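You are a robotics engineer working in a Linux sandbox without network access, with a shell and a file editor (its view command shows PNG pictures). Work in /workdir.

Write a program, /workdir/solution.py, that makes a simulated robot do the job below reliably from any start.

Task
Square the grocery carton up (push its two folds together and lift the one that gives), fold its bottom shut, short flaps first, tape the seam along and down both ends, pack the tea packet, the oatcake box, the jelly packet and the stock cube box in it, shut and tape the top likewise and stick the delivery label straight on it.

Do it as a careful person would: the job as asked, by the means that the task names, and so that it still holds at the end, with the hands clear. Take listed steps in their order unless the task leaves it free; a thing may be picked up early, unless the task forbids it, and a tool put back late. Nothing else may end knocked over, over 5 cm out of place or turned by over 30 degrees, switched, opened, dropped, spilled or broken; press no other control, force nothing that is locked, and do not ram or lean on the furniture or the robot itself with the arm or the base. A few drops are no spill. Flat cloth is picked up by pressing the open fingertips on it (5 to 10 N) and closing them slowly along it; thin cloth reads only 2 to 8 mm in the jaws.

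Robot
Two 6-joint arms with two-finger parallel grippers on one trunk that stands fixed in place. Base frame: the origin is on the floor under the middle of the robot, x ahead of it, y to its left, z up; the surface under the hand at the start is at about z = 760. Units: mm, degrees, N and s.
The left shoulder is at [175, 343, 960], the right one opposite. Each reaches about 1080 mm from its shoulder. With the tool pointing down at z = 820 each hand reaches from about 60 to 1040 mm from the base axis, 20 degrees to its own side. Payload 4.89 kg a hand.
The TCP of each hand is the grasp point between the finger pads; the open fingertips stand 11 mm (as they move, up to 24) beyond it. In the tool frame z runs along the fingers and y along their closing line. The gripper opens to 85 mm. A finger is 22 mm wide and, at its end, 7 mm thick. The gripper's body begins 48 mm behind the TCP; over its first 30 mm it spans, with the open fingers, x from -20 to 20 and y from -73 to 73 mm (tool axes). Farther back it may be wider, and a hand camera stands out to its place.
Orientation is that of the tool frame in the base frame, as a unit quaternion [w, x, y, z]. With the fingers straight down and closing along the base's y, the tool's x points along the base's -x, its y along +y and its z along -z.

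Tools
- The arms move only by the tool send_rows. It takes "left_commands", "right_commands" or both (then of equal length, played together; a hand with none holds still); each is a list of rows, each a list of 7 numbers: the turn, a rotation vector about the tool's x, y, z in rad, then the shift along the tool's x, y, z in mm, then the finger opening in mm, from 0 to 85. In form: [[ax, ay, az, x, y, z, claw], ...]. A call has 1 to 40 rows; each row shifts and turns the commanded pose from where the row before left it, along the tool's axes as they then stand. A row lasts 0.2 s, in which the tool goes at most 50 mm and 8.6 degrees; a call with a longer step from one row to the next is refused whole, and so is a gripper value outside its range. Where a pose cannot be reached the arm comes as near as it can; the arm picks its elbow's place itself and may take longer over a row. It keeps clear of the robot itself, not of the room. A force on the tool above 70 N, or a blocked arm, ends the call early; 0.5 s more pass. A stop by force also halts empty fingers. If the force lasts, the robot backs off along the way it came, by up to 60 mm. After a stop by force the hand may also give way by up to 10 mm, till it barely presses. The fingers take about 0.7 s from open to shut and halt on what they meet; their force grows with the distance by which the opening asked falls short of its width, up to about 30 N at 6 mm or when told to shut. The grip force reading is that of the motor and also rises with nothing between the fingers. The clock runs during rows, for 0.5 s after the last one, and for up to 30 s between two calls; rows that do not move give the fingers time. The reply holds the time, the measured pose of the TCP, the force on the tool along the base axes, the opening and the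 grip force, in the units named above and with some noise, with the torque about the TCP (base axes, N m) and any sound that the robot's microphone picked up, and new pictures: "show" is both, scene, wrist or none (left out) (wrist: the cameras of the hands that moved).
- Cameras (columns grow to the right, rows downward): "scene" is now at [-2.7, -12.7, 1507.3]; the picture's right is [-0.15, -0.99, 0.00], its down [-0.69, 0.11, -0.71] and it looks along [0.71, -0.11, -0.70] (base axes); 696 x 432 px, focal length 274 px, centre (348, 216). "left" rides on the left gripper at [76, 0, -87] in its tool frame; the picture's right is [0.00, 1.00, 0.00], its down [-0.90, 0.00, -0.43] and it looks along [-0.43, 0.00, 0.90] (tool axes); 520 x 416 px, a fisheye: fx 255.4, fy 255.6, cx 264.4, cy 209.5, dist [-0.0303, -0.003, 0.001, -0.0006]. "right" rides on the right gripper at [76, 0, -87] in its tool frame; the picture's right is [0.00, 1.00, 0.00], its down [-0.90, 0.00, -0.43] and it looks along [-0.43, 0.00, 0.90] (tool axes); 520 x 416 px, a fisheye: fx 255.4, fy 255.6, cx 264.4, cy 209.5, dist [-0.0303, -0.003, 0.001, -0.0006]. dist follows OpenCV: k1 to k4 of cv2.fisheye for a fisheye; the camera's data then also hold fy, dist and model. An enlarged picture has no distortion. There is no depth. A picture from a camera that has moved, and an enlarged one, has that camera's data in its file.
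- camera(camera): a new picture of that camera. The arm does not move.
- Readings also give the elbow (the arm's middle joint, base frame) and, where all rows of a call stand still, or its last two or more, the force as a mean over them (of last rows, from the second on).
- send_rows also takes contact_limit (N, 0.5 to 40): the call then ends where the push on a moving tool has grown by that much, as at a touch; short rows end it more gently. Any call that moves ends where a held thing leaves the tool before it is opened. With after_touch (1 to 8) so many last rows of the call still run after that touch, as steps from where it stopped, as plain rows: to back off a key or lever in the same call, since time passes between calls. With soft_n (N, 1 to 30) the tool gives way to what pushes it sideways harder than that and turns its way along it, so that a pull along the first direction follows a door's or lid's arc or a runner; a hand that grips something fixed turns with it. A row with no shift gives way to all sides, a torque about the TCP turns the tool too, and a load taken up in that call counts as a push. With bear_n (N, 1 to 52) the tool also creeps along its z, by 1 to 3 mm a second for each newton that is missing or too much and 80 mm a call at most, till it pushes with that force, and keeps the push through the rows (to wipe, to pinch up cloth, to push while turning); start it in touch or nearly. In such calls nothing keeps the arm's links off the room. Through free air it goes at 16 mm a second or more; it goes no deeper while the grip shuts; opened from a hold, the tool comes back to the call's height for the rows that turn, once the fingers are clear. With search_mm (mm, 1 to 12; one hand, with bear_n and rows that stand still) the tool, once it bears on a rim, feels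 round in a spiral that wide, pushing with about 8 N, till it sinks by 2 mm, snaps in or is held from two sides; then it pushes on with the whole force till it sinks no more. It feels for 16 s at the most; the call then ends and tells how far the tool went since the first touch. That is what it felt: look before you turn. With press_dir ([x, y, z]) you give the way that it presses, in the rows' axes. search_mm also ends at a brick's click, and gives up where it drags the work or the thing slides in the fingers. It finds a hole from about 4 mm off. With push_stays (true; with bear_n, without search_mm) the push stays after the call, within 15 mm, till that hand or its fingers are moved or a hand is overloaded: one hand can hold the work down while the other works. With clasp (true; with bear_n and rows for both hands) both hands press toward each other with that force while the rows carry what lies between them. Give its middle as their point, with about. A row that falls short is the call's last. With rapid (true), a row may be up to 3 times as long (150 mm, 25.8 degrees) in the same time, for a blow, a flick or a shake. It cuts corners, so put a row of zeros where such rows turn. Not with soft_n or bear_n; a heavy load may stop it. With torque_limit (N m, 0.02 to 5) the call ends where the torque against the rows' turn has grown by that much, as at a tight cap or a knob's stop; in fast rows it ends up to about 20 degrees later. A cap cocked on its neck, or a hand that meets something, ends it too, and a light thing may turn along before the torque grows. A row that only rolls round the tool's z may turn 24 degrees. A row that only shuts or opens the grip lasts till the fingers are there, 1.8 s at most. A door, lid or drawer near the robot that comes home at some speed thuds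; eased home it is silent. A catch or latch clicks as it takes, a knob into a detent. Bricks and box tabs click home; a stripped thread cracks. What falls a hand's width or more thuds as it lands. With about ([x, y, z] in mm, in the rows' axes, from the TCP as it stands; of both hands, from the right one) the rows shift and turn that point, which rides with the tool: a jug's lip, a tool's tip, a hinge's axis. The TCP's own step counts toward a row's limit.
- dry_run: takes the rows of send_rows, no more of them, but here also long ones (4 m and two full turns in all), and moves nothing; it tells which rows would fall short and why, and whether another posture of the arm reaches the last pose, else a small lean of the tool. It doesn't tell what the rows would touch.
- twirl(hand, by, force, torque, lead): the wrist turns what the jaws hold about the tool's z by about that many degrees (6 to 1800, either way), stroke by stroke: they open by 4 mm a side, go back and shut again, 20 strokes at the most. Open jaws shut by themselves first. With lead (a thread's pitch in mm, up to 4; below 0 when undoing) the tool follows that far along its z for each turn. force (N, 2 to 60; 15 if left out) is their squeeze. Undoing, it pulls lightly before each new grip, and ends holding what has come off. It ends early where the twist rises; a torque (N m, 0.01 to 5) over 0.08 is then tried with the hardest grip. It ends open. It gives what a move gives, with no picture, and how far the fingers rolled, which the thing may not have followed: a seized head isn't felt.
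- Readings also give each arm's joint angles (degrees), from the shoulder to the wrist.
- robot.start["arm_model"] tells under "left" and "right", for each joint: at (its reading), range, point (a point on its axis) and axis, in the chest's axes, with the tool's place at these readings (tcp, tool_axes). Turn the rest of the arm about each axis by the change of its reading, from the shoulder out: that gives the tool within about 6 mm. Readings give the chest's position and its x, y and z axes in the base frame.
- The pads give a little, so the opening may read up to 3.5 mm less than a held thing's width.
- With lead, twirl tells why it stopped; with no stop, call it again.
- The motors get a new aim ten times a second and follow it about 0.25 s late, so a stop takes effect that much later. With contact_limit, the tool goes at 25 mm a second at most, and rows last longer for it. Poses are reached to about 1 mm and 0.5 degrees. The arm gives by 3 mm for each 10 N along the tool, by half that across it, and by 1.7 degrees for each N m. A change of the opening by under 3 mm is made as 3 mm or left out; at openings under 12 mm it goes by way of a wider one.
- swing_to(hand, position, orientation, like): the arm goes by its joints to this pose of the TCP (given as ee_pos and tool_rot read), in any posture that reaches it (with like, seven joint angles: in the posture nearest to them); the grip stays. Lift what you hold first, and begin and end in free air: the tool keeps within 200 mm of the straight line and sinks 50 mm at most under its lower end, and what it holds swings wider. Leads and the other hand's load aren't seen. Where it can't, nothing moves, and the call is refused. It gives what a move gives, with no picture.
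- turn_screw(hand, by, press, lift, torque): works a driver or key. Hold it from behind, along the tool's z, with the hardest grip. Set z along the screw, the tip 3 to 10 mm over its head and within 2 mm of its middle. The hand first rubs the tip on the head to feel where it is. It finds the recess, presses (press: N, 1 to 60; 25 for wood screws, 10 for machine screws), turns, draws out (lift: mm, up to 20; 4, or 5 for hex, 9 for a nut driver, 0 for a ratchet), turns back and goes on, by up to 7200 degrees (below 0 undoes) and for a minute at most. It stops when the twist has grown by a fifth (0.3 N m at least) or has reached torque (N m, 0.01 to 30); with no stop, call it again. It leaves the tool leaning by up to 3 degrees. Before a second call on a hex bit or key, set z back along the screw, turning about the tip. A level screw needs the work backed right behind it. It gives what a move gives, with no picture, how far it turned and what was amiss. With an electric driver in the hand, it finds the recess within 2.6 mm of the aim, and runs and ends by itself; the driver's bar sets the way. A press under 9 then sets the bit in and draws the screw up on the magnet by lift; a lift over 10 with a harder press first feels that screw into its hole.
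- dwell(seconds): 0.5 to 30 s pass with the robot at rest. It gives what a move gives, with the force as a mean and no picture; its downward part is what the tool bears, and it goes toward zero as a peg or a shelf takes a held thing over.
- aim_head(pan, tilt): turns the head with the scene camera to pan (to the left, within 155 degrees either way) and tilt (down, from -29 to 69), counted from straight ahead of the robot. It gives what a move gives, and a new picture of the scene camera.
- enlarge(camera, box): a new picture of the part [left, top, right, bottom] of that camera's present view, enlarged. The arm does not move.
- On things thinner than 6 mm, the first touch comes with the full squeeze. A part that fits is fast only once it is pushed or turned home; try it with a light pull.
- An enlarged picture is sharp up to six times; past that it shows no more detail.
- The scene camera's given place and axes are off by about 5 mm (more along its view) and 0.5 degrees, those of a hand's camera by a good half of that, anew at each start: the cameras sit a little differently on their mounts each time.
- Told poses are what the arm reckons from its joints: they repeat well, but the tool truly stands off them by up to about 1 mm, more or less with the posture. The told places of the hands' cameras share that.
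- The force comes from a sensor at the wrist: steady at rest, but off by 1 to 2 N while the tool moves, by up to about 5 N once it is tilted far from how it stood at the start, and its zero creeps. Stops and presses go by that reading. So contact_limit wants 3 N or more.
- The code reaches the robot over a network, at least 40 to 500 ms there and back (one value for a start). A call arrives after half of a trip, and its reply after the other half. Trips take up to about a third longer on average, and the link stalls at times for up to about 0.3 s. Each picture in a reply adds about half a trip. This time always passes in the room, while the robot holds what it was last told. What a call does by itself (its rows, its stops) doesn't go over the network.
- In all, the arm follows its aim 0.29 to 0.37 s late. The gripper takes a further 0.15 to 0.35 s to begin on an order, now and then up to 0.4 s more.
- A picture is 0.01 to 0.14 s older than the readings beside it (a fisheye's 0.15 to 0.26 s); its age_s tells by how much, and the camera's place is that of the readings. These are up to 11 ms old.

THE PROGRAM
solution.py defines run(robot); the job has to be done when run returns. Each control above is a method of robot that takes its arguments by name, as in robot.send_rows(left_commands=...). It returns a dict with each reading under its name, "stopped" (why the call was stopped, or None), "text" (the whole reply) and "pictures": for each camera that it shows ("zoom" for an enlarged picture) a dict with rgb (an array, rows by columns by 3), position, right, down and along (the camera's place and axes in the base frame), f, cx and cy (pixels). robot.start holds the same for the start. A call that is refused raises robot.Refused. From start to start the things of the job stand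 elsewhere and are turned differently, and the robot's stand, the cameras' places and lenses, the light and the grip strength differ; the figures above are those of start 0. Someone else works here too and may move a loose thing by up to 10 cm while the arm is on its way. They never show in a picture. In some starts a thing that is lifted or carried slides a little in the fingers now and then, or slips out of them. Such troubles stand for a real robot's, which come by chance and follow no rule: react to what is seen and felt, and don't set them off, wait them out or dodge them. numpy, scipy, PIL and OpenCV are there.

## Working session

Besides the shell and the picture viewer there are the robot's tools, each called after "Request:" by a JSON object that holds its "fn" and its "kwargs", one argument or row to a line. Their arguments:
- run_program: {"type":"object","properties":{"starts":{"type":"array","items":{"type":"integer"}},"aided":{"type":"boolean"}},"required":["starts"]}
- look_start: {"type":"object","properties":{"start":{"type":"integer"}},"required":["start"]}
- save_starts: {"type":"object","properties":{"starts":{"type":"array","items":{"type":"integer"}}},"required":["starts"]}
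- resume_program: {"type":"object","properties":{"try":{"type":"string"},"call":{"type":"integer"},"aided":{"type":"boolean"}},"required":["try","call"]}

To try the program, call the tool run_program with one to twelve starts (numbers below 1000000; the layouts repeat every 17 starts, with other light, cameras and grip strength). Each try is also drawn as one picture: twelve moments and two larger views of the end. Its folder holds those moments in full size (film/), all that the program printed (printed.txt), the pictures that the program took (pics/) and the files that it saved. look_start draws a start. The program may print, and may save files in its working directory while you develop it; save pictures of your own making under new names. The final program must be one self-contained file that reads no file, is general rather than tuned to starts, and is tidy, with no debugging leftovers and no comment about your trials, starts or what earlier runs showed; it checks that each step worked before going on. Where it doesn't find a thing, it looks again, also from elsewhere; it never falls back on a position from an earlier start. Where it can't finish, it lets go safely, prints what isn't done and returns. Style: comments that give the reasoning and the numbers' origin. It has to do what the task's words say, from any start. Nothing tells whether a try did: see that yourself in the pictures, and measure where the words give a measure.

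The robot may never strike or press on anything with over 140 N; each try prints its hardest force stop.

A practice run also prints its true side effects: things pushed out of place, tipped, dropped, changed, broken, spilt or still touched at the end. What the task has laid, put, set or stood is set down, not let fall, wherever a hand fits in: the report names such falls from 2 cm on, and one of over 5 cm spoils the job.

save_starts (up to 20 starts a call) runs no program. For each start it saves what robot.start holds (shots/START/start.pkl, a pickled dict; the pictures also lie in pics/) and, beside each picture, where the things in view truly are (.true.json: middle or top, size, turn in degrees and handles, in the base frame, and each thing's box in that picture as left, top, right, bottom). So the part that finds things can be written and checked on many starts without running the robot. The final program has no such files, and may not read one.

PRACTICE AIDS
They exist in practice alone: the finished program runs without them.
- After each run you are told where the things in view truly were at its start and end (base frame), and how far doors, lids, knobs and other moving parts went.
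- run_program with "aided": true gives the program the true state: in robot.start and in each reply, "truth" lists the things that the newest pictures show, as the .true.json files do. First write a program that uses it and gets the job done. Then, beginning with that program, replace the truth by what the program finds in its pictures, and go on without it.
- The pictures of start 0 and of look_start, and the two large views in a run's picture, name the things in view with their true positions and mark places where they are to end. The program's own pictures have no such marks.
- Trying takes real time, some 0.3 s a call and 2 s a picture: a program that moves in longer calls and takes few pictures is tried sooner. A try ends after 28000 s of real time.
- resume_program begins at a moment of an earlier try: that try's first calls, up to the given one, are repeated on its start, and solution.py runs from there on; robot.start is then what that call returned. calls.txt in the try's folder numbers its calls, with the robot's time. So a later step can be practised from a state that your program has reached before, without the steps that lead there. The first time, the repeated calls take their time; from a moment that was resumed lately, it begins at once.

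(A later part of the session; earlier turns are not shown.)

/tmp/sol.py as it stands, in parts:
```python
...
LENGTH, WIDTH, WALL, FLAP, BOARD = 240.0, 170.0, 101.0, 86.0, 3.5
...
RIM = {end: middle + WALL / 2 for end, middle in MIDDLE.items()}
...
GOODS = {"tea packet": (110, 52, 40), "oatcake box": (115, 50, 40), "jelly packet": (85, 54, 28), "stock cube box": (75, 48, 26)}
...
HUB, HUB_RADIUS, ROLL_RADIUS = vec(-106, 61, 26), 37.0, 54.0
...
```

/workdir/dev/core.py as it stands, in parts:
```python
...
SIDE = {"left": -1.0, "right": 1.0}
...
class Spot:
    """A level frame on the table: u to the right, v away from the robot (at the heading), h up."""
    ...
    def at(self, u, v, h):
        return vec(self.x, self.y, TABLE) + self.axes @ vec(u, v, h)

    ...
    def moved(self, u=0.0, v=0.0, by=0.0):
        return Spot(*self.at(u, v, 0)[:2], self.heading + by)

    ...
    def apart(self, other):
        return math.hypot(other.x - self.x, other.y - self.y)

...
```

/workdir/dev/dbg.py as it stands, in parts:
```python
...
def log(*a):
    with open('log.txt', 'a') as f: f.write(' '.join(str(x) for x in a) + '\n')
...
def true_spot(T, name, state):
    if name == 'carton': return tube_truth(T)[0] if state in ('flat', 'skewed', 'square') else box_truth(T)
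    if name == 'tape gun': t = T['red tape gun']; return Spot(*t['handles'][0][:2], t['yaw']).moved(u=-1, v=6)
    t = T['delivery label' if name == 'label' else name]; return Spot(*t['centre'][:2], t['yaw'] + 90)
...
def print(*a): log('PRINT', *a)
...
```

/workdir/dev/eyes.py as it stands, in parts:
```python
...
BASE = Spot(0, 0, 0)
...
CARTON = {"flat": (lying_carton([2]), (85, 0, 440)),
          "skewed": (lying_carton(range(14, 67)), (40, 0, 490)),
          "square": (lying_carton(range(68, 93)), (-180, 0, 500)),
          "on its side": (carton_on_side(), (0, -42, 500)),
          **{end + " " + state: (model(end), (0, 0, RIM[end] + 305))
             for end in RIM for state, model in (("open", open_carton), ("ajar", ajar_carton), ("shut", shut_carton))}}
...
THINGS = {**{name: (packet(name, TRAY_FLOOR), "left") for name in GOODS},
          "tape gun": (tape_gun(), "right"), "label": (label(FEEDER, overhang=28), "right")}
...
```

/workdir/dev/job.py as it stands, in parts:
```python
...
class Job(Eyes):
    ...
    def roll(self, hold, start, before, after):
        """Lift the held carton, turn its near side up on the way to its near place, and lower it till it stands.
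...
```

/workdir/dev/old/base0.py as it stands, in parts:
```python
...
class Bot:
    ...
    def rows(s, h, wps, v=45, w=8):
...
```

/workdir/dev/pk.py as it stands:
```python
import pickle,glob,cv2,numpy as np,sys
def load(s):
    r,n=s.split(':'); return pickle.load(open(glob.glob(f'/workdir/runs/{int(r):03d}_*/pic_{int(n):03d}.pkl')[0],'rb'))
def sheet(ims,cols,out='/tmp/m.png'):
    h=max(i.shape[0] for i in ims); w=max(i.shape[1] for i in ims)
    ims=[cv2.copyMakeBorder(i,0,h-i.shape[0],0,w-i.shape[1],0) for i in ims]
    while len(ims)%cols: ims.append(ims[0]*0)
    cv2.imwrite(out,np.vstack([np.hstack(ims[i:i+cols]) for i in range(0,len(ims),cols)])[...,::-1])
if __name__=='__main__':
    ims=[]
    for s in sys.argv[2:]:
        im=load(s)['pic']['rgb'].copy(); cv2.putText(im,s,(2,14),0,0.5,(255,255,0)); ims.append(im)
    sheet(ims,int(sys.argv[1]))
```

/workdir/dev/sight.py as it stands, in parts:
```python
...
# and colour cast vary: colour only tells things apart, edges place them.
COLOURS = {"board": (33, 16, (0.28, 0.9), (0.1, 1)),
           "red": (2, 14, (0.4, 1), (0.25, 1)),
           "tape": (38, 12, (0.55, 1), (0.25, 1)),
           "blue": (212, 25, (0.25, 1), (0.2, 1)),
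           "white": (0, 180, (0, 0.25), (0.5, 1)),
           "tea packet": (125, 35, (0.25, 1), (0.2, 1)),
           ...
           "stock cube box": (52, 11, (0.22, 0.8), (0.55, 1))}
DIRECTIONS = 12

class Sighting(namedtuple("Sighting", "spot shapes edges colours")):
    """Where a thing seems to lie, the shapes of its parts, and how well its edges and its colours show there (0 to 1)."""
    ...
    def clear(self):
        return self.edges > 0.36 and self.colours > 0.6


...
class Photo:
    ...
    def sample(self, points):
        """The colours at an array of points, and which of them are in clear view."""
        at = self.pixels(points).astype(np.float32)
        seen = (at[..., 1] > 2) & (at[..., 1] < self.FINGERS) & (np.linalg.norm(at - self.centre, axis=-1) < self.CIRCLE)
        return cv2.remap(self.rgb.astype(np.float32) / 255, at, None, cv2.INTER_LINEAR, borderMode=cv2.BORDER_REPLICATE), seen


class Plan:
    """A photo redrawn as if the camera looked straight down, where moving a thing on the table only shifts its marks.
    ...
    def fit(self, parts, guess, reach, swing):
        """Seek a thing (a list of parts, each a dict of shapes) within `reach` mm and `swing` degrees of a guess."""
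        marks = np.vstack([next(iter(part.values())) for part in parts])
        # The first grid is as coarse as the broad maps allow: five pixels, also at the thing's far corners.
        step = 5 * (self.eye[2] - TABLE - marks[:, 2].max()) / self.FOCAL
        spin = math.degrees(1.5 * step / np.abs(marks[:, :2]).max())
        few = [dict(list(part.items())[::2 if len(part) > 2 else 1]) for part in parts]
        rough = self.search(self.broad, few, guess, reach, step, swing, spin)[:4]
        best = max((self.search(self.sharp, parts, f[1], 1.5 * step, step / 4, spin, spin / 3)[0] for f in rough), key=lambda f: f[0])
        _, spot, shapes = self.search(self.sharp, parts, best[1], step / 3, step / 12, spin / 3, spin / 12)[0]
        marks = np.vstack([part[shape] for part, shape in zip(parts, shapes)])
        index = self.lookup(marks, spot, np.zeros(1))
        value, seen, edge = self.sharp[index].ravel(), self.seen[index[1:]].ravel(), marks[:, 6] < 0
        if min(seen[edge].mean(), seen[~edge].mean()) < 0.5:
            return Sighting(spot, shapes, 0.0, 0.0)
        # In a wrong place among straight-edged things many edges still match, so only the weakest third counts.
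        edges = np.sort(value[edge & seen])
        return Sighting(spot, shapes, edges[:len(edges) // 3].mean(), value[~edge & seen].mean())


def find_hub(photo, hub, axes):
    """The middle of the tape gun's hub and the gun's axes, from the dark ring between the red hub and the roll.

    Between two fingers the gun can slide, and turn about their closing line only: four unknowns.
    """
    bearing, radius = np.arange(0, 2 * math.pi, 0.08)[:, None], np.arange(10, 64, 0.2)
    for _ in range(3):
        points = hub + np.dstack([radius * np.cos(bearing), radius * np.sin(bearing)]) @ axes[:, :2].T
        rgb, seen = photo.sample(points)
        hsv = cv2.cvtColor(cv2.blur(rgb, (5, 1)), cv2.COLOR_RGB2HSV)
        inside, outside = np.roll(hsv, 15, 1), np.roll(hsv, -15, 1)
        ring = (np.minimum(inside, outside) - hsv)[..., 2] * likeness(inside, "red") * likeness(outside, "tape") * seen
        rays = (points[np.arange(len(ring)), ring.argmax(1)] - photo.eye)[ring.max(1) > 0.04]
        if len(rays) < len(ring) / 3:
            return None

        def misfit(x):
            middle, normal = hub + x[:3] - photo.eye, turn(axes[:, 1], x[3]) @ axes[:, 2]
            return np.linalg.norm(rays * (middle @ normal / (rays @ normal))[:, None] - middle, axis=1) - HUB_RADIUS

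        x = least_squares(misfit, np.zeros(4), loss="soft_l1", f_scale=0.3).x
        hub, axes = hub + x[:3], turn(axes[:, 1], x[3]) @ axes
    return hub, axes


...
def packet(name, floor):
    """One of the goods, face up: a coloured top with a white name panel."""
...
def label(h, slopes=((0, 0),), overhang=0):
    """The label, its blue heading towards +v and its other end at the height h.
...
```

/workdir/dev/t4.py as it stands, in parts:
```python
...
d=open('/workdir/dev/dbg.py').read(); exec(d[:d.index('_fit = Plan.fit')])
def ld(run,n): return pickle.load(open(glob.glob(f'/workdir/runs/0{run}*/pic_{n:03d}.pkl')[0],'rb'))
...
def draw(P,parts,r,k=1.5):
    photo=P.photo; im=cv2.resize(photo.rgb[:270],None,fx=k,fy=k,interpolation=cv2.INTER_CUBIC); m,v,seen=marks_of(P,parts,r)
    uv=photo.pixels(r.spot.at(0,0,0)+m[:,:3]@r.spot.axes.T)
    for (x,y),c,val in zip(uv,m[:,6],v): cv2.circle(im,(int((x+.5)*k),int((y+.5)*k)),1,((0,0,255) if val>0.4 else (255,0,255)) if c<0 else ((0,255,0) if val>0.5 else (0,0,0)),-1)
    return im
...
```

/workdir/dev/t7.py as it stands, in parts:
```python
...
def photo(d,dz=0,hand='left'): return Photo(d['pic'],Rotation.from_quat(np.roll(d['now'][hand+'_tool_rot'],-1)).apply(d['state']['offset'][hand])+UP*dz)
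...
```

```bash
cd /workdir/dev; sed -n 291,560p job.py
```

```text
    def fold_flaps(self, end):
        self.slide_to(self.work, MIDDLE[end])
        c, rim = self.carton, RIM[end]

        def against(out, aside, angle, far, along, camera, opening=0.0, gap=0.0):
            """A fingertip on the outer face of the flap on the side `out`, `far` from its crease."""
            out, R = vec(*out, 0), frame(along, camera)
            crease = out * (vec(END, FLANK, 0) - BOARD / 2) + np.abs(np.cross(out, UP)) * aside + UP * (rim - BOARD * abs(out[0]))
            up, normal = UP * cos(angle) - out * sin(angle), out * cos(angle) + UP * sin(angle)
            half = BOARD if opening else 2 * BOARD
            clear = BOARD / 2 + gap + FINGER * abs(normal @ R[:, 0]) + half * abs(normal @ R[:, 1])
            finger = (opening / 2 + BOARD) * np.sign(out @ R[:, 1]) if opening else 0.0
            return c.tip(crease + up * far + normal * clear, along, camera, opening, (0, finger))

        def crease(angle, gap=0.0):
            return [against((s, 0), 0, angle, 66, (-s * sin(20), 0, -cos(20)), (s, 0, 0), 60, gap) for s in (-1, 1)]

        def shorts(angle, gap=0.0):
            lead = np.interp(angle, [35, 65], [35, 95])
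            return (against((-1, 0), 40, lead, 58, (sin(30), 0, -cos(30)), (0, 1, 0), gap=gap),
                    against((1, 0), -48, angle, np.interp(angle, [60, 90], [68, 75.75]), (0, -sin(10), -cos(10)), (0, -1, 0), 85, gap))

        def pinch(angle, back=0.0, opening=0.0):
            up = vec(0, -sin(angle), cos(angle))
            R = c.axes @ frame(vec(cos(25), 0, 0) - up * sin(25), -up)
            return c.at(*(vec(-106 - back, FLANK - BOARD / 2, rim) + up * 62)), R, opening

        def long(hand, angle, gap=0.0):
            side = SIDE[hand]
            return against((0, -side), side * 55, angle, np.interp(angle, [0, 60], [74, 58]), (-side * sin(30), 0, -cos(30)), (0, -1, 0), gap=gap)

        left, right = crease(0, 15)
        self.travel(left=[shifted(left, UP * 60), left], right=[shifted(right, UP * 60), right])
        self.settle()
        deepest = 98
        if self.together([crease(a) for a in [*np.linspace(0, deepest, 26), deepest]], step=6, contact_limit=16):
            raise Trouble("the short flaps jammed")
        self.together([crease(a) for a in np.linspace(deepest, 35, 9)], step=12)
        self.together([[self.here(h, UP * 75 + SIDE[h] * c.U * 15) for h in HANDS]])
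        left, right = shorts(35)
        self.travel(left=[shifted(left, UP * 60), left], right=[shifted(right, UP * 60), right])
        self.settle()
        if self.together([shorts(a) for a in np.linspace(35, 92, 20)], step=5, contact_limit=16):
            raise Trouble("the short flaps jammed")
        self.move(left=[self.here("left", UP * 20), self.here("left", UP * 115 - c.U * 50)], step=20)
        self.travel(left=[shifted(pinch(0, 60, 36), UP * 30), pinch(0, 60, 36)])
        self.move(left=[pinch(0, 0, 36)], step=10)
        self.grip(left=0)
        if not 1.5 < self.width("left") < 6:
            raise Trouble("the long flap is not between the fingers")
        self.move(left=[pinch(a) for a in range(0, 57, 4)])
        self.move(right=[self.here("right", UP * 20), self.here("right", UP * 120 + c.U * 20)], step=20)

        def press_down(hand, since):
            outside = long(hand, since, 15)
            self.travel(**{hand: [shifted(outside, UP * 50), outside]})
            if self.move(**{hand: [long(hand, a) for a in np.linspace(since, 97, 17)]}, step=5, contact_limit=18):
                raise Trouble("a long flap jammed")

        press_down("right", 0)
        self.move(left=[pinch(a) for a in range(56, 24, -4)])
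        self.grip(left=30)
        self.move(left=[pinch(27, 60, 30), shifted(pinch(27, 60, 30), UP * 70)], step=20)
        press_down("left", 24)
        self.state = end + " ajar"
        self.together([[long(h, a) for h in HANDS] for a in np.arange(90, 29, -10)], step=12)
        self.together([[self.here(h, UP * 60 + SIDE[h] * c.U * 80) for h in HANDS]])

    # ------------------------------------------------------------ taping

    def gun_pose(self, place, axes):
        """The right hand's pose that has the gun's roller at a place and its axes (nose, roll, side) so."""
        offset, tilt = self.gun_in_hand
        R = axes @ tilt.T
        return place - R @ offset, R, 0.0

    def measure_gun(self):
        """See how the gun sits in the fingers; gives where its hub seems to be."""
        photo, (p, R), (offset, tilt) = self.photo("right"), self.pose("right"), self.gun_in_hand
        seen = find_hub(photo, p + R @ (offset + tilt @ HUB), R @ tilt)
        if seen is None:
            raise Trouble("the tape gun does not show in the hand")
        hub, tilt = seen[0], R.T @ seen[1]
        self.gun_in_hand = R.T @ (hub - p) - self.hub_error - tilt @ HUB, tilt
        return hub

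    def take_gun(self):
        gun = self.see("tape gun")
        axes = np.column_stack([gun.V, -gun.U, UP])
        place, R = gun.at(0, 0, GUN_HEIGHT) + axes @ (GUN_GRIP - HANDLE * (1, 1, 0)), axes @ GUN_TO_TOOL
        R = turn(UP, max(0.0, self.arm["right"].posture((place, R))[5] % 360 - 171)) @ R
        self.travel(right=[(place + UP * 170, R, 44), (place + UP * 45, R, 44)])
        self.settle(["right"])
        if self.move(right=[(place, R, 44)], step=5, contact_limit=8):
            raise Trouble("the fingers met the tape gun")
        self.grip(right=0)
        if not 17 < self.width("right") < 26:
            raise Trouble("the tape gun's handle is not between the fingers")
        self.gun_in_hand, self.hub_error = (-GUN_TO_TOOL.T @ GUN_GRIP, GUN_TO_TOOL.T), np.zeros(3)
        # While the gun still lies on the table the hub's height is known, and shows the camera's error along its view.
        self.hub_error = R.T @ UP * (self.measure_gun()[2] - TABLE - GUN_HEIGHT - HUB[2])
        self.gun_rest = self.pose("right")[0] + R @ (self.gun_in_hand[0] - self.hub_error), R @ GUN_TO_TOOL.T
        self.take("right", "tape gun", 44)
        self.move(right=[self.here("right", UP * 30)], step=6)
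        self.move(right=[self.here("right", UP * 270)], step=25)

    def tape(self, end):
        self.slide_to(self.work, MIDDLE[end])
        c, top = self.carton, RIM[end] + BOARD / 2
        self.take_gun()

        def gun(u, h, tilt):
            nose = c.U * sin(tilt) - UP * cos(tilt)
            return self.gun_pose(c.at(u, 0, h), np.column_stack([nose, np.cross(nose, c.V), -c.V]))

        def hold(h):
            return c.tip((-85, 0, h), (sin(25), 0, -cos(25)), (-1, 0, 0), 66, (FINGER, 0))

        wall, low, first = END + ROLLER, top - 47, -33
        self.travel(right=[gun(wall + 40, top + 90, first), gun(wall + 25, low, first)], step=30)
        self.travel(left=[hold(top + 110), hold(top + 65)])
        self.tare("left")
        self.move(left=[hold(top - 6)] * 2, step=6)
        self.bear("left", -UP, 20)
        self.measure_gun()
        self.move(right=[gun(wall + 5, low, first)], step=4)
        self.tare("right")
        right = wall + 5 - self.bear("right", -c.U, 6.5, 22)
        right -= self.stroke("right", UP * (top - 3 - low), -c.U, 6.5, 20)
        corner = [(ROLLER + np.interp(a, [0, 30], [0, 4]), a) for a in range(0, 91, 10)]
        self.move(right=[gun(right - ROLLER + r * cos(a), top + r * sin(a), first * (1 - a / 90)) for r, a in corner], step=4)
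        self.move(right=[gun(114, top + ROLLER + 3, 0)], step=4)
        self.tare("right")
        deck = top + ROLLER + 3 - self.bear("right", -UP, 8, 18)
        deck -= self.stroke("right", -c.U * 104, -UP, 8, 60)
        self.state = end + " shut"
        self.move(left=[self.here("left", UP * 30), self.here("left", UP * 60 - c.U * 60)], step=15)
        aside = c.tip((-80, 58, top + 25), (0.8, -0.9, -1), UP, 0)
        wait = shifted(aside, c.V * 40 + UP * 60 - c.U * 120)
        away = shifted(home("left"), UP * 60)
        self.travel(left=[away])
        deck -= self.stroke("right", -c.U * 124, -UP, 8, 70)
        self.move(right=[gun(-114, deck, t) for t in range(0, 53, 4)])
        self.travel(left=[wait, aside])
        self.tare("left")
        self.bear("left", -UP, 26, 40)
        corner = [(ROLLER + 4, a) for a in range(10, 91, 10)]
        self.move(right=[gun(-END - r * sin(a), top + r * cos(a), 52 + a / 5) for r, a in corner] + [gun(-wall - 4, top - 6, 70)], step=4)
        self.tare("right")
        self.bear("right", c.U, 7, 22)
        self.stroke("right", -UP * (top - 6 - low), c.U, 7, 14)
        # The tape parts on the blade once it is drawn out by 100 mm; aslant, so that the wrist keeps off the left arm.
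        self.move(right=[gun(-wall - 20, low, 70), shifted(gun(-wall - 95, low + 10, 70), c.V * 70)], step=10)
        self.move(left=[self.here("left", UP * 25)], right=[shifted(gun(-wall - 50, low + 10, 70), c.V * 20)], step=10)
        self.travel(left=[wait, away])
        self.travel(right=[gun(-wall - 40, top + 60, 40), gun(0, top + 60, 0), gun(wall + 40, top + 90, first)])
        self.put_back("right")

    def is_taped(self, end):
        """Whether the flaps are shut and tape shows all along the seam and down both end walls."""
        if self.see_carton(end + " ajar", end + " shut") != end + " shut":
            return False
        c, top = self.carton, RIM[end] + BOARD / 2
        bare = bare_stretch(self.plan.photo, c, [(u, top) for u in range(-116, 117, 2)])
        for hand in HANDS:
            photo = self.look(hand, c.at(SIDE[hand] * 250, 0, top + 160), c.heading).photo
            bare += bare_stretch(photo, c, [(SIDE[hand] * END, top - down) for down in range(8, 39, 2)])
        return bare < 4

    # ------------------------------------------------------------ packing

    def floor_for(self, name):
        """The height that a good is to stand on: the two layers of bottom flaps, and what is already on its stack."""
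        return 2 * BOARD + sum(GOODS[other][2] for other in self.packed if STACK[other] == STACK[name])

    def is_packed(self, name):
        self.see_carton("top open")
        seen = self.plan.fit(packet(name, self.floor_for(name)), self.carton, 85, 180)
        if seen.clear and np.all(np.abs(self.carton.local(seen.spot.at(0, 0, 0))[:2]) < (END, FLANK)):
            self.packed.append(name)
        return name in self.packed

    def pack(self, name):
        c, (_, wide, high), u = self.carton, GOODS[name], STACK[name]
        good, inward = self.see(name), -np.sign(u)
        depth, offset = min(19.0, high - 12.0), 12.0
        outward = -math.copysign(1, good.U @ c.U)
        above = good.tip((offset * outward, 0, TRAY_FLOOR + high + 25), -UP, (outward, 0, 0), wide + 18)
        self.travel(left=[shifted(above, UP * 30 - BASE.V * 25), above])
        if self.touch("left", -UP * (25 + depth), 8, 5) is not None:
            raise Trouble("the fingers met the " + name)
        self.grip(left=wide - 4)
        if not wide - 2.8 < self.width("left") < wide + 4:
            raise Trouble("the %s is not between the fingers" % name)
        self.take("left", name, wide + 18)
        self.move(left=[self.here("left", UP * 15), self.here("left", UP * 45 - good.V * 10)], step=10)
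        over = c.tip((u + offset * inward, 0, RIM["top"] + FLAP + 18 + high - depth), -UP, (inward, 0, 0), wide - 4)
        risen = vec(min(good.x, self.work.x), good.y, over[0][2]), above[1]
        self.travel(left=[risen, over], step=30)
        self.photo("left")
        down = over[0][2] - tip_reach(wide) - (TABLE + self.floor_for(name) + high - depth)
        went = self.touch("left", -UP * (down + 12), 4, 5)
        if went is None or went < down - 14:
            raise Trouble("the %s did not go down into the carton" % name)
        del self.carries["left"]
        self.grip(left=wide + 12)
        self.move(left=[over[:2]], step=25)

    # ------------------------------------------------------------ labelling

    def is_labelled(self):
        self.see_carton("top shut")
        return self.plan.fit(label(RIM["top"] + BOARD), self.carton.moved(v=LABEL_AT, by=90), 60, 30).clear

    def stick_label(self):
        c, top, half = self.carton, RIM["top"] + BOARD / 2, LABEL[1] / 2
        sheet = self.see("label")

        def pinch(v, h=0.0):
            return *sheet.tip((0, v - half, FEEDER + h), (0, sin(74), -cos(74)), (1, 0, 0), 0)[:2], 24

        def hold(at, u, h, pitch, opening=0.0):
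            return at.tip((u + half - LABEL_PINCH - 2, LABEL_AT, top + h), (-sin(pitch), 0, -cos(pitch)), (0, 1, 0), opening)

        def wipe(u, h):
            return c.tip((u, LABEL_AT, top + h), (sin(20), 0, -cos(20)), (-1, 0, 0), 44, (FINGER, 0))

        self.travel(right=[pinch(-53, 120), pinch(-18, 8)])
        self.settle(["right"])
        if self.move(right=[pinch(-10), pinch(LABEL_PINCH)], step=4, contact_limit=6):
            raise Trouble("the fingers met the label feeder")
        self.grip(right=0)
        self.take("right", "label", 24)
        self.move(right=[self.here("right", UP * 30)], step=2)
        self.move(right=[self.here("right", UP * 40 - sheet.V * 10)], step=4)
        self.travel(right=[self.here("right", UP * 140), hold(c, 23, 170, 70), hold(c, -5, 75, 70)], step=30)
        goal = c.moved(-8, LABEL_AT, 90)
        plan = self.look("left", goal.at(0, 0, top + 75 + 260), c.heading)
        seen = plan.fit(label(top + 79, [(20, sag) for sag in range(6, 36, 2)]), goal, 30, 15)
        if not seen.clear:
            del self.carries["right"]
            raise Trouble("the label is not in the fingers")
        at = goal.moved(*seen.spot.local(c.at(0, 0, 0))[:2], c.heading - seen.spot.heading)
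        self.travel(left=[wipe(-120, 220)])
        self.move(right=[hold(at, -5, 75, 70)] * 2, step=3)
        self.move(right=[hold(at, *way) for way in ((-5, 56, 70), (-3, 45, 68), (-1, 35, 65), (0, 25, 61), (0, 16, 57))], step=3)
        self.travel(left=[wipe(-40, 100), wipe(-35, 8)])
        self.tare("left")
        self.bear("left", -UP, 8, 22)
        del self.carries["right"]
        self.move(right=[hold(at, 0, 20, 57, 14)] * 5)
        self.move(right=[hold(at, 53, 36, 57, 14)], step=4)
        steady = c.tip((95, 45, top + 8), (-sin(35), 0, -cos(35)), (1, 0, 0), 30, (FINGER, 0))
        self.travel(right=[hold(at, 90, 80, 57, 14), shifted(steady, UP * 50), steady])
        self.tare("right")
        self.bear("right", -UP, 20, 30)
        self.stroke("left", c.U * 87, -UP, 8, 32)
        self.move(left=[self.here("left", UP * 15), wipe(-25, 12), wipe(-25, 5)], step=10)
        self.bear("left", -UP, 8, 22)
        self.stroke("left", -c.U * 28, -UP, 8, 32)
        self.together([[self.here(h, UP * 25) for h in HANDS]], step=8)
```

View /tmp/m.png

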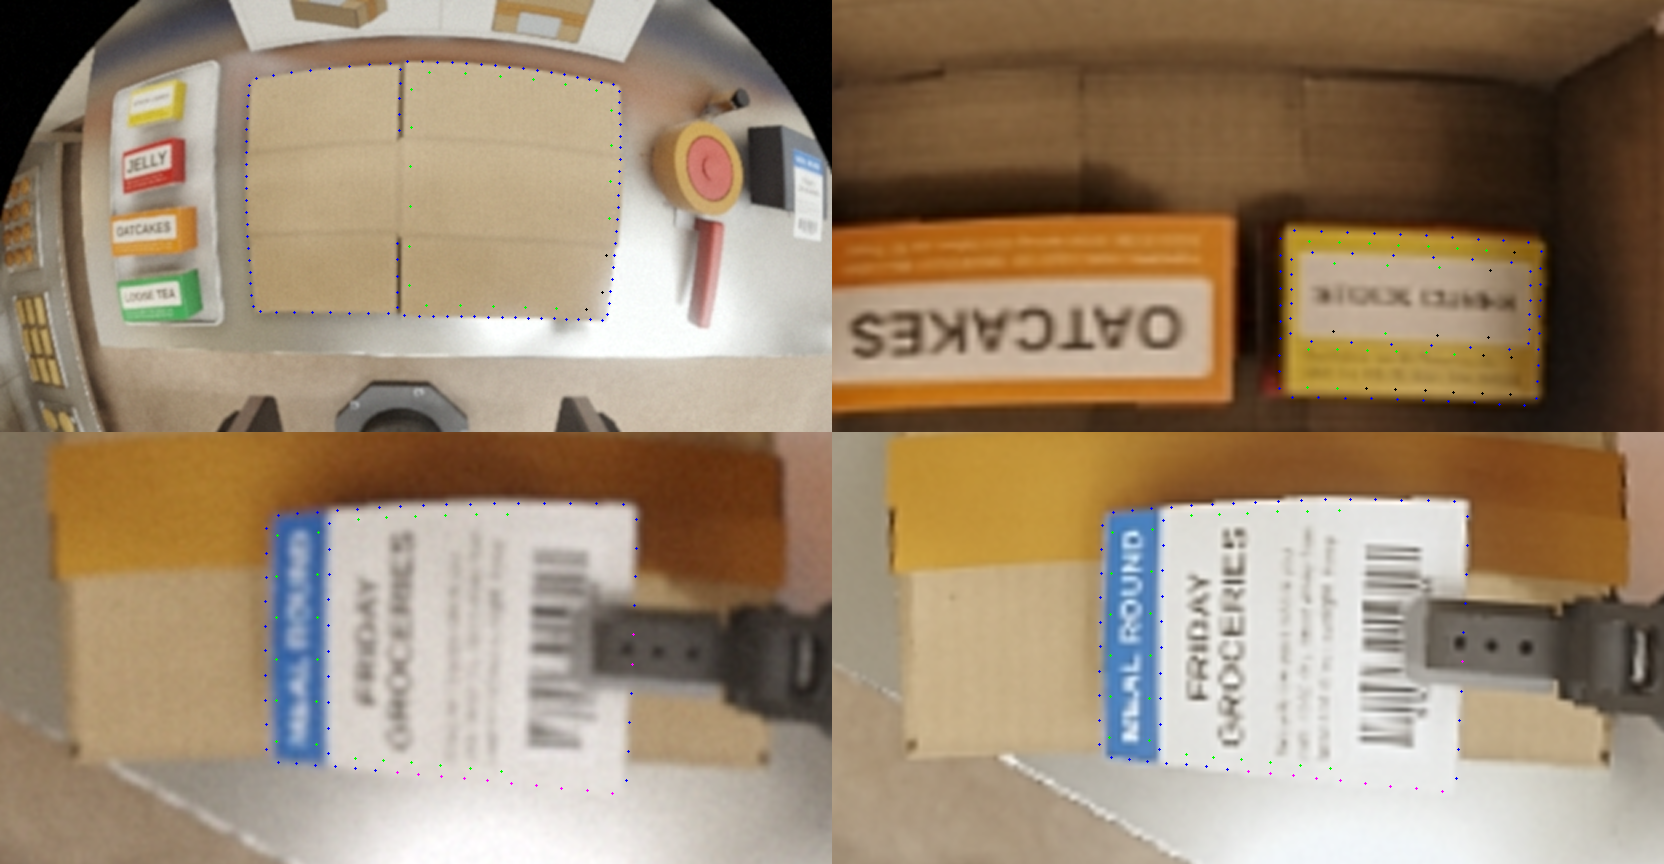

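```bash
cd /workdir/dev; cat t4.py t7.py t8.py pv.py ev.py; ls ../runs | tail -12; du -sh ../runs; df -h /workdir | tail -1
```

```text
import sys,time; sys.path.insert(0,'/workdir/dev')
from pk import *
exec(''.join(open('/workdir/dev/'+f).read() for f in ('core.py','sizes.py','sight.py','eyes.py')))
d=open('/workdir/dev/dbg.py').read(); exec(d[:d.index('_fit = Plan.fit')])
def ld(run,n): return pickle.load(open(glob.glob(f'/workdir/runs/0{run}*/pic_{n:03d}.pkl')[0],'rb'))
def marks_of(P,parts,r):
    m=np.vstack([p[s] for p,s in zip(parts,r.shapes)]); i=P.lookup(m,r.spot,np.zeros(1)); return m,P.sharp[i].ravel(),P.seen[i[1:]].ravel()
def draw(P,parts,r,k=1.5):
    photo=P.photo; im=cv2.resize(photo.rgb[:270],None,fx=k,fy=k,interpolation=cv2.INTER_CUBIC); m,v,seen=marks_of(P,parts,r)
    uv=photo.pixels(r.spot.at(0,0,0)+m[:,:3]@r.spot.axes.T)
    for (x,y),c,val in zip(uv,m[:,6],v): cv2.circle(im,(int((x+.5)*k),int((y+.5)*k)),1,((0,0,255) if val>0.4 else (255,0,255)) if c<0 else ((0,255,0) if val>0.5 else (0,0,0)),-1)
    return im
if __name__=='__main__':
  ims=[]
  for run,ns in (('45_start1',(4,7,14,17)),('45_start4',(4,7,14,17,20)),('45_start7',(4,7,14,17))):
    for n in ns:
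      d=ld(run,n); P=Plan(Photo(d['pic'],0)); line='%s %d'%(run,n)
      for name,(parts,hand) in THINGS.items():
        try: t=true_spot(d['truth'],name,name)
        except KeyError: continue
        r=P.fit(parts,t,30,10)
        if r.edges==0: continue
        w=[P.fit(parts,t.moved(u,v),100,45) for u,v in ((-140,0),(140,0),(0,140),(0,-140))]; w=max((x for x in w if x.spot.apart(t)>15),key=lambda x:x.edges*(x.colours>0.5))
        line+=' | %s %.2f %.2f w %.2f %.2f'%(name[:4],*r[2:],*w[2:])
        if name=='tape gun' and n==14: ims.append(draw(P,parts,r,3)[:,200:1300])
      print(line)
  sheet(ims[:2],1)
from t4 import *
def seen_list(run):
    L=[];n=0
    for l in open(glob.glob(f'/workdir/runs/0{run}*/log.txt')[0]):
        m=re.match(r'(\d+) t0 .*camera',l)
        if m: n=int(m[1])
        m=re.match(r'\s+SEEN carton (.*) err',l)
        if m: L.append((n,m[1]))
    return L
def photo(d,dz=0,hand='left'): return Photo(d['pic'],Rotation.from_quat(np.roll(d['now'][hand+'_tool_rot'],-1)).apply(d['state']['offset'][hand])+UP*dz)
def score(P,parts,r):
    m,v,seen=marks_of(P,parts,r); return v[(m[:,6]<0)&seen].mean()
if __name__=='__main__':
  for run in ('47_start5','47_start9','47_start14','46_start2'):
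    L=list({s:n for n,s in seen_list(run)}.items())+([('bottom open',86)] if run=='47_start5' else []); line=run
    for state,n in L:
        if state in ('square','skewed','on its side') or 'ajar' in state: continue
        d=ld(run,n); t=true_spot(d['truth'],'carton',state); parts=CARTON[state][0]; P=Plan(photo(d)); e0=P.eye.copy(); res=[]
        for dz in range(-14,15,2):
            P.eye=e0+UP*dz; r=P.fit(parts,t,8,2); res.append((score(P,parts,r),dz,r))
        _,dz,r=max(res,key=lambda x:x[0]); line+=' | %s dz %d q %.2f err %s %.1f'%(state,dz,r.edges,fmt(t.local(r.spot.at(0,0,0))[:2]),r.spot.heading-t.heading)
    print(line)
from t7 import *
ims=[]
d=ld('48_start8',36); P=Plan(photo(d)); t=true_spot(d['truth'],'carton','flat'); parts=CARTON['flat'][0]; r=P.fit(parts,t,20,5); ims.append(draw(P,parts,r,1.6))
hs=lambda P,p: (cv2.cvtColor(P.photo.sample(p[None])[0],cv2.COLOR_RGB2HSV)[0]*[1,100,100]).round().astype(int)
m,v,s=marks_of(P,parts,r); print(hs(P,(r.spot.at(0,0,0)+m[:,:3]@r.spot.axes.T)[m[:,6]>=0]).T)
d=ld('48_start10',345); P=Plan(photo(d)); t=true_spot(d['truth'],'stock cube box',0); parts=packet('stock cube box',35); r=P.fit(parts,t,20,5); ims.append(draw(P,parts,r,4.8)[280:712,900:1732])
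m,v,s=marks_of(P,parts,r); print(hs(P,(r.spot.at(0,0,0)+m[:,:3]@r.spot.axes.T)[m[:,6]>=0]).T)
for run in ('48_start6','48_start11'):
  n=[int(l.split()[0]) for l in open(f'/workdir/runs/0{run}/log.txt') if 'camera' in l and ' t0 stick_label' in l][0]
  d=ld(run,n); P=Plan(photo(d)); c=Spot(*d['state']['carton'][1:]); parts=label(RIM['top']+BOARD/2+79,[(20,s) for s in range(6,36,2)]); r=P.fit(parts,c.moved(-8,-46,90),30,15); ims.append(draw(P,parts,r,4)[300:732,650:1482]); print(r)
sheet(ims,2)
# usage: pv.py cols scale RUNPREFIX:call[:x0,y0,x1,y1] ...
import sys,pickle,glob,cv2,numpy as np
from pk import sheet
ims=[]; k=float(sys.argv[2])
for s in sys.argv[3:]:
    p=s.split(':'); im=pickle.load(open(sorted(glob.glob(f'/workdir/runs/{p[0]}*/pic_{int(p[1]):03d}.pkl'))[0],'rb'))['pic']['rgb']
    x0,y0,x1,y1=map(int,p[2].split(',')) if len(p)>2 else (0,0,520,280)
    im=cv2.resize(im[y0:y1,x0:x1],None,fx=k,fy=k,interpolation=cv2.INTER_CUBIC); cv2.putText(im,':'.join(p[:2]),(2,14),0,0.5,(255,255,0)); ims.append(im)
sheet(ims,int(sys.argv[1]))
# usage: ev.py RUN -> troubles, worst sighting errors and qualities
import sys,re,glob,collections,numpy as np
err=collections.defaultdict(list); q=collections.defaultdict(list); other=collections.defaultdict(list); bare=[]; fmax=collections.defaultdict(float)
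for d in sorted(glob.glob('/workdir/runs/'+sys.argv[1]+'*')):
    ev=[]; step=0; fits=[]; guns=[]
    for l in open(d+'/log.txt'):
        l=l.rstrip()
        if m:=re.match(r'==== STEP (\d+).*call (\d+)',l): step=int(m[1])
        elif m:=re.match(r'\s+fit (.*) \(.*q (\S+) (\S+)',l):
            fits.append((m[1],float(m[2]),float(m[3])))
            if m[1] in('is_labelled','stick_label','is_packed') and float(m[2])>0.3: q[m[1]].append((float(m[2]),float(m[3])))
        elif m:=re.match(r'\s+SEEN (carton|tape gun|label|\w+ packet|.*? box) (.*?)( err (\S+),(\S+) (\S+))?$',l):
            if m[3] and step>0 and m[2]!='on its side': err[m[2]].append([float(m[i]) for i in (4,5,6)])
            for f in fits[-2:]:
                (q if f[0]==m[2] else other)[f[0]].append(f[1:])
            fits=[]
        elif m:=re.match(r'\s+GUN turn (\S+)',l): guns.append(m[1])
        elif 'OFFSET' in l: ev.append(re.sub(r'\s+',' ',l[9:]))
        elif m:=re.match(r'\s+bare (\d+) \[(.*)\]',l):
            bare.append(float(m[2].split()[-1]))
            if int(m[1]): ev.append('s%d %s'%(step,l.strip()))
        elif re.match(r'PRINT|GAVE|ALL|Traceback|\w+Error',l): ev.append('s%d %s'%(step,l.replace('PRINT Trouble: ','')[:70]))
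        elif 'MOVED' in l and 'carton' not in l and (step<8 or step>12 or 'gun' in l or 'feeder' in l) and not(step==14 and 'delivery' in l):
            a,b=[np.array(x.split(','),float) for x in re.findall(r'(\S+) -> (\S+)',l)[0]]
            if np.abs(a-b)[:3].max()>8: ev.append('s%d %s'%(step,l.strip().replace('.0','')))
        elif m:=re.match(r'\d+ t\d+ (\S+)',l):
            for F in re.findall(r' F(\S+)',l): k=re.sub(r'.*<','',m[1]).split(':')[0]; fmax[k]=max(fmax[k],np.linalg.norm(np.array(F.split(','),float)))
    print(d.split('/')[-1],'gun',' '.join(guns),'|','; '.join(ev))
if len(sys.argv)>2:
    for k,v in q.items(): print('%-15s q min %s'%(k,np.min(v,0)),'other max %.2f'%np.max(other[k],0)[0] if k in other and k in err else '','err max',np.abs(err[k]).max(0) if k in err else '')
    print('bare max',max(bare),{k:round(v) for k,v in fmax.items()})
046_start7
047_start14
047_start5
047_start9
048_start10
048_start11
048_start13
048_start15
048_start16
048_start3
048_start6
048_start8
1.4G	../runs
/dev/vda        252G  2.9G   79G   4% /
```

```bash
cd /workdir/dev; cat > t9.py <<'EOF'
from t7 import *
import collections
S=collections.defaultdict(list)
for run in sorted(glob.glob('/workdir/runs/04[78]*')):
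    n=0; tag=run.split('/')[-1][1:]; step=0
    for l in open(run+'/log.txt'):
        if m:=re.match(r'==== STEP (\d+)',l): step=int(m[1])
        if m:=re.match(r'(\d+) t0 .*camera',l): n=int(m[1])
        m=re.match(r'\s+fit (.*) \((\S+), (\S+), (\S+) deg\) (\[.*\]) q (\S+) (\S+)',l)
        if not m or float(m[6])<0.42: continue
        name=m[1]; spot=Spot(*map(float,m.groups()[1:4])); shapes=eval(m[5]); d=ld(tag,n); hand='left' if np.linalg.norm(np.array(d['pic']['position'])-d['now']['left_ee_pos'])<150 else 'right'
        if name in CARTON: parts=CARTON[name][0]; where=name
        elif name in THINGS: parts=THINGS[name][0]; where='tray'
        elif name=='is_packed':
            g=list(GOODS)[step-8]; parts=packet(g,7+{9:40,11:28}.get(step,0)); where='packed'
            try:
                t=true_spot(d['truth'],g,0)
                if t.apart(spot)>10: continue
            except KeyError: continue
        elif name=='is_labelled': parts=label(RIM['top']+BOARD); where='on'
        else: continue
        try: mk=np.vstack([p[s] for p,s in zip(parts,shapes)])
        except KeyError: continue
        rgb,seen=photo(d,0,hand).sample((spot.at(0,0,0)+mk[:,:3]@spot.axes.T)[None]); hsv=cv2.cvtColor(rgb,cv2.COLOR_RGB2HSV)[0]; hsv[:,0]=(hsv[:,0]+90)%360-90
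        for c in set(mk[:,6])-{-1}:
            k=(mk[:,6]==c)&seen[0]
            if k.any(): S[list(COLOURS)[int(c)],where if where in('tray','packed','on') else 'open' if 'open' in where else 'x'].append((tag,np.percentile(hsv[k],[25,50,75],axis=0)*[1,100,100]))
for k in sorted(S):
    A=np.array([a for _,a in S[k]]); print('%-16s %-7s n%3d'%(*k,len(A)),' '.join('%s %3.0f %3.0f..%3.0f %3.0f |'%(c,A[:,0,i].min(),A[:,1,i].min(),A[:,1,i].max(),A[:,2,i].max()) for i,c in enumerate('HSV')))
EOF
time python3 t9.py
```

```text
blue             on      n  9 H 214 214..217 218 | S  37  42.. 53  55 | V  67  67.. 85  86 |
blue             tray    n 20 H 213 213..219 219 | S  22  24.. 67  68 | V  52  52.. 83  84 |
board            open    n143 H  23  27.. 34  38 | S  31  39.. 60  67 | V  33  42.. 62  76 |
board            x       n177 H  28  32.. 38  40 | S  24  26.. 52  67 | V  46  61.. 92  93 |
jelly packet     packed  n 10 H   6   7.. 11  11 | S  47  52.. 65  74 | V  47  58.. 75  78 |
jelly packet     tray    n 22 H   4   5..  9  10 | S  47  51.. 81  82 | V  62  63.. 90  94 |
oatcake box      packed  n 10 H  29  31.. 35  35 | S  67  74.. 84  87 | V  68  71.. 93  97 |
oatcake box      tray    n 22 H  31  32.. 36  36 | S  45  48.. 86  87 | V  67  68.. 98  99 |
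red              tray    n 68 H   5   5.. 11  11 | S  33  39.. 70  76 | V  55  59.. 90  92 |
stock cube box   packed  n 13 H  40  42.. 47  49 | S  47  54.. 67  75 | V  62  65.. 87  90 |
stock cube box   tray    n 21 H  43  45.. 53  53 | S  26  32.. 70  72 | V  75  75..100 100 |
tape             tray    n 68 H  29  32.. 42  42 | S  27  38.. 74  81 | V  56  59.. 89  93 |
tea packet       packed  n 10 H 107 111..125 127 | S  43  47.. 54  57 | V  43  46.. 63  67 |
tea packet       tray    n 59 H 103 106..131 134 | S  27  31.. 57  60 | V  50  51.. 82  84 |
white            on      n  9 H  26  27.. 59  60 | S   2   3.. 15  15 | V  84  84..100 100 |
white            packed  n 43 H  27  29.. 53  66 | S   8   8.. 28  30 | V  64  69..100 100 |
white            tray    n144 H   6  19..184 191 | S   0   0.. 24  26 | V  68  69..100 100 |
real	0m2.786s
user	0m1.747s
sys	0m0.940s
```

```bash
cd /workdir/dev; python3 - <<'EOF'
s=open('sight.py').read()
a=s.index('COLOURS = {'); b=s.index('DIRECTIONS = 12')
s=s[:a]+'''COLOURS = {"board": (32, 16, (0.17, 0.9), (0.1, 1)),
           "red": (6, 14, (0.25, 1), (0.25, 1)),
           "tape": (37, 12, (0.3, 1), (0.25, 1)),
           "blue": (215, 25, (0.16, 1), (0.2, 1)),
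           "white": (0, 180, (0, 0.33), (0.5, 1)),
           "tea packet": (120, 35, (0.18, 1), (0.2, 1)),
           "oatcake box": (32, 10, (0.35, 1), (0.45, 1)),
           "jelly packet": (6, 13, (0.33, 1), (0.3, 1)),
           "stock cube box": (50, 13, (0.2, 0.9), (0.48, 1))}
'''+s[b:]
open('sight.py','w').write(s)
EOF
cat > t10.py <<'EOF'
# is_packed: true and false sightings on every 'top open' picture
from t7 import *
import collections
R=collections.defaultdict(list)
for run in sorted(glob.glob('/workdir/runs/04[78]*')):
    tag=run.split('/')[-1][1:]; step=0; done=set()
    for l in open(run+'/log.txt'):
        if m:=re.match(r'==== STEP (\d+)',l): step=int(m[1])
        if m:=re.match(r'(\d+) t0 .*camera',l): n=int(m[1])
        if re.match(r'\s+fit is_packed',l):
            d=ld(tag,n); g=list(GOODS)[step-8]; c=true_spot(d['truth'],'carton','top open')
            try: inside=true_spot(d['truth'],g,0).apart(c)<120
            except KeyError: inside=False
            if (g,inside) in done: continue
            done.add((g,inside))
            P=Plan(photo(d)); r=P.fit(packet(g,7+{9:40,11:28}.get(step,0)),c,85,180)
            R[g,inside].append('%.2f/%.2f'%r[2:])
for k in sorted(R): print(k,' '.join(R[k]))
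EOF
time python3 t10.py
```

```text
('jelly packet', False) 0.53/0.25 0.45/0.25 0.48/0.25 0.52/0.25 0.53/0.25 0.50/0.25 0.52/0.25 0.50/0.25 0.46/0.25 0.47/0.25
('jelly packet', True) 0.83/0.99 0.79/0.94 0.83/0.96 0.84/1.00 0.83/0.98 0.84/0.99 0.83/1.00 0.82/0.96 0.79/1.00 0.81/1.00
('oatcake box', False) 0.49/0.25 0.50/0.25 0.52/0.25 0.43/0.51 0.50/0.25 0.17/0.74 0.51/0.28 0.51/0.25 0.48/0.25 0.50/0.25
('oatcake box', True) 0.88/1.00 0.85/1.00 0.87/1.00 0.87/1.00 0.87/1.00 0.87/1.00 0.88/1.00 0.87/1.00 0.85/1.00 0.86/1.00
('stock cube box', False) 0.80/0.25 0.77/0.19 0.78/0.21 0.81/0.25 0.81/0.24 0.79/0.24 0.81/0.25 0.79/0.24 0.78/0.25 0.76/0.25
('stock cube box', True) 0.86/0.98 0.80/0.93 0.81/0.94 0.86/0.99 0.85/0.98 0.87/0.99 0.85/1.00 0.84/0.97 0.78/0.97 0.82/1.00
('tea packet', False) 0.10/0.00 0.14/0.00 0.13/0.00 0.15/0.00 0.14/0.00 0.22/0.00 0.19/0.00 0.18/0.00 0.15/0.00 0.17/0.00
('tea packet', True) 0.88/1.00 0.86/1.00 0.87/1.00 0.89/1.00 0.87/1.00 0.88/1.00 0.88/1.00 0.87/1.00 0.86/1.00 0.86/1.00
real	1m51.142s
user	1m40.638s
sys	0m7.300s
```

```bash
cd /workdir/dev; python3 - <<'EOF'
s=open('sight.py').read()
old=s[s.index("        value, seen, edge = self.sharp"):s.index("def find_hub")]
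new='''        value, seen, kind = self.sharp[index].ravel(), self.seen[index[1:]].ravel(), marks[:, 6]
        if min(seen[kind == k].mean() for k in set(kind)) < 0.5:
            return Sighting(spot, shapes, 0.0, 0.0)
        # In a wrong place among straight-edged things many edges still match, so only the weakest third counts.
        edges = np.sort(value[seen & (kind < 0)])
        return Sighting(spot, shapes, edges[:len(edges) // 3].mean(), min(value[seen & (kind == k)].mean() for k in set(kind) - {-1}))


'''
open('sight.py','w').write(s.replace(old,new))
EOF
cat > t11.py <<'EOF'
# colours of all right fits with the present ranges, and the wide scans again
from t7 import *
import collections
S=collections.defaultdict(list); scans=[]
for run in sorted(glob.glob('/workdir/runs/04[78]*')):
    n=0; tag=run.split('/')[-1][1:]; step=0; P=None; did=set()
    for l in open(run+'/log.txt'):
        if m:=re.match(r'==== STEP (\d+)',l): step=int(m[1])
        if m:=re.match(r'(\d+) t0 (\S+).*camera',l): n=int(m[1]); who=m[2]; P=None
        m=re.match(r'\s+fit (.*) \((\S+), (\S+), (\S+) deg\) (\[.*\]) q (\S+) (\S+)',l)
        if not m or m[1] not in THINGS or (m[1],who) in did: continue
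        did.add((m[1],who))
        name=m[1]; spot=Spot(*map(float,m.groups()[1:4])); d=ld(tag,n); parts,hand=THINGS[name]
        P=P or Plan(photo(d,0,hand))
        if 'scan' in who:
            r=P.fit(parts,BASE.moved(SIDE[hand]*300,780),300,45)
            try: t=true_spot(d['truth'],name,0); e=t.apart(r.spot)
            except KeyError: e=-1
            S['scan',name].append('%.2f/%.2f'%r[2:]+('(%d)'%e if not 0<=e<12 else ''))
        else: r=P.fit(parts,spot,5,2); S['near',name].append(r[2:])
for k in sorted(S): print(k,' '.join(S[k]) if k[0]=='scan' else np.min(S[k],0)*100)
EOF
time python3 t11.py
```

```text
('near', 'jelly packet') [ 86.3 100. ]
('near', 'label') [ 77.3 100. ]
('near', 'oatcake box') [ 87.7 100. ]
('near', 'stock cube box') [ 78.5 100. ]
('near', 'tape gun') [76.3 71.3]
('near', 'tea packet') [ 83.9 100. ]
('scan', 'jelly packet') 0.86/1.00 0.83/1.00 0.79/1.00 0.83/1.00 0.82/1.00 0.85/1.00 0.85/1.00 0.85/1.00 0.83/1.00 0.79/1.00 0.78/1.00
('scan', 'label') 0.79/1.00 0.78/1.00 0.82/1.00 0.75/1.00 0.71/1.00 0.77/1.00 0.73/1.00 0.75/1.00 0.80/1.00 0.79/1.00 0.77/1.00
('scan', 'oatcake box') 0.88/1.00 0.85/1.00 0.81/1.00 0.86/1.00 0.80/1.00 0.85/1.00 0.85/1.00 0.87/1.00 0.85/1.00 0.81/1.00 0.80/1.00
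('scan', 'stock cube box') 0.79/1.00 0.70/1.00 0.69/1.00 0.77/1.00 0.70/1.00 0.77/1.00 0.69/1.00 0.78/1.00 0.77/1.00 0.74/1.00 0.67/1.00
('scan', 'tape gun') 0.85/1.00 0.82/1.00 0.80/1.00 0.84/1.00 0.77/1.00 0.84/1.00 0.80/1.00 0.82/1.00 0.84/1.00 0.85/1.00 0.79/1.00
('scan', 'tea packet') 0.86/1.00 0.84/1.00 0.77/1.00 0.84/1.00 0.79/1.00 0.84/1.00 0.85/1.00 0.84/1.00 0.82/1.00 0.80/1.00 0.76/1.00
real	2m51.139s
user	2m37.474s
sys	0m11.409s
```

```bash
cd /workdir/dev; sed -i 's/"red": (6, 14, (0.25, 1)/"red": (6, 14, (0.18, 1)/; s/"tape": (37, 12, (0.3, 1)/"tape": (37, 12, (0.2, 1)/; s/self.colours > 0.6/self.colours > 0.5/' sight.py
cat > t12.py <<'EOF'
from t7 import *
ims=[]; rows=[]
for run in sorted(glob.glob('/workdir/runs/04[78]*')):
    n=0; tag=run.split('/')[-1][1:]
    for l in open(run+'/log.txt'):
        if m:=re.match(r'(\d+) t0 (\S+).*camera',l): n=int(m[1]); who=m[2]
        m=re.match(r'\s+fit tape gun \((\S+), (\S+), (\S+) deg\) (\[.*\]) q (\S+) (\S+)',l)
        if m and float(m[6])<0.85:
            d=ld(tag,n); P=Plan(photo(d,0,'right')); parts=THINGS['tape gun'][0]; r=P.fit(parts,Spot(*map(float,m.groups()[:3])),5,2); rows.append((r.colours,tag,n,who,m[6])); ims.append((r.colours,draw(P,parts,r,1.6)))
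for r in sorted(rows)[:8]: print(r)
sheet([i for _,i in sorted(ims,key=lambda x:x[0])[:2]],2)
# find_hub again on every in-hand picture
for run in sorted(glob.glob('/workdir/runs/048*')):
    tag=run.split('/')[-1][1:]; out=[]
    for l in open(run+'/log.txt'):
        if m:=re.match(r'(\d+) t0 (measure_gun\S+).*camera',l):
            d=ld(tag,int(m[1])); ph=photo(d,0,'right'); p=np.array(d['now']['right_ee_pos']); R=Rotation.from_quat(np.roll(d['now']['right_tool_rot'],-1)).as_matrix(); o,t=d['state']['gun_in_hand']
            s=find_hub(ph,p+R@(o+t@HUB),R@t); t=R.T@s[1]; out.append('%.1f'%math.degrees(math.atan2(t[2,0],t[0,0])))
    print(tag,out,[l.split()[2] for l in open(run+'/log.txt') if 'GUN turn' in l])
EOF
time python3 t12.py
```

```text
(np.float32(0.0), '47_start14', 380, 'see:704<take_gun:1114', '0.00')
(0.0, '47_start14', 383, 'see:704<take_gun:1114', '0.00')
(np.float32(0.0), '47_start14', 386, 'see:704<take_gun:1114', '0.30')
(0.0, '47_start14', 389, 'see:704<take_gun:1114', '0.00')
(np.float32(0.062002588), '47_start14', 377, 'see:704<take_gun:1114', '0.00')
(np.float32(0.94958675), '48_start15', 23, 'see:705<calibrate:737', '0.66')
(np.float32(0.955637), '47_start9', 171, 'see:704<take_gun:1114', '0.80')
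(np.float32(0.9609567), '48_start15', 32, 'calibrate:739<calibrate:1404', '0.65')
48_start10 ['19.7', '19.8', '19.9', '19.8', '19.7', '19.8'] ['19.9', '19.8', '19.9', '20.1', '19.6', '19.8']
48_start11 ['19.9', '22.7', '48.8', '19.9', '23.4', '29.2'] ['19.6', '22.7', '48.8', '19.7', '23.4', '29.2']
48_start13 ['20.2', '30.0', '47.0', '20.3', '33.0', '34.0'] ['20.2', '30.1', '47.0', '20.4', '32.9', '34.0']
48_start15 ['20.1', '19.9', '19.8', '20.0', '19.9', '19.6'] ['19.6', '19.9', '19.8', '19.4', '19.8', '19.6']
48_start16 ['19.9', '19.8', '19.9', '19.8', '20.1', '21.4'] ['20.0', '19.8', '19.9', '19.9', '20.0', '21.4']
48_start3 ['19.6', '19.7', '21.8', '19.9', '20.2', '20.6'] ['19.4', '19.7', '21.8', '19.8', '20.2', '20.6']
48_start6 ['20.3', '20.0', '20.2', '19.9', '19.9', '20.1'] ['20.3', '20.0', '20.2', '20.0', '20.1', '20.1']
48_start8 ['19.9', '19.8', '19.5', '19.6', '19.8', '19.5'] ['19.8', '19.8', '19.5', '19.6', '19.7', '19.5']
real	1m6.359s
user	1m2.086s
sys	0m4.719s
```

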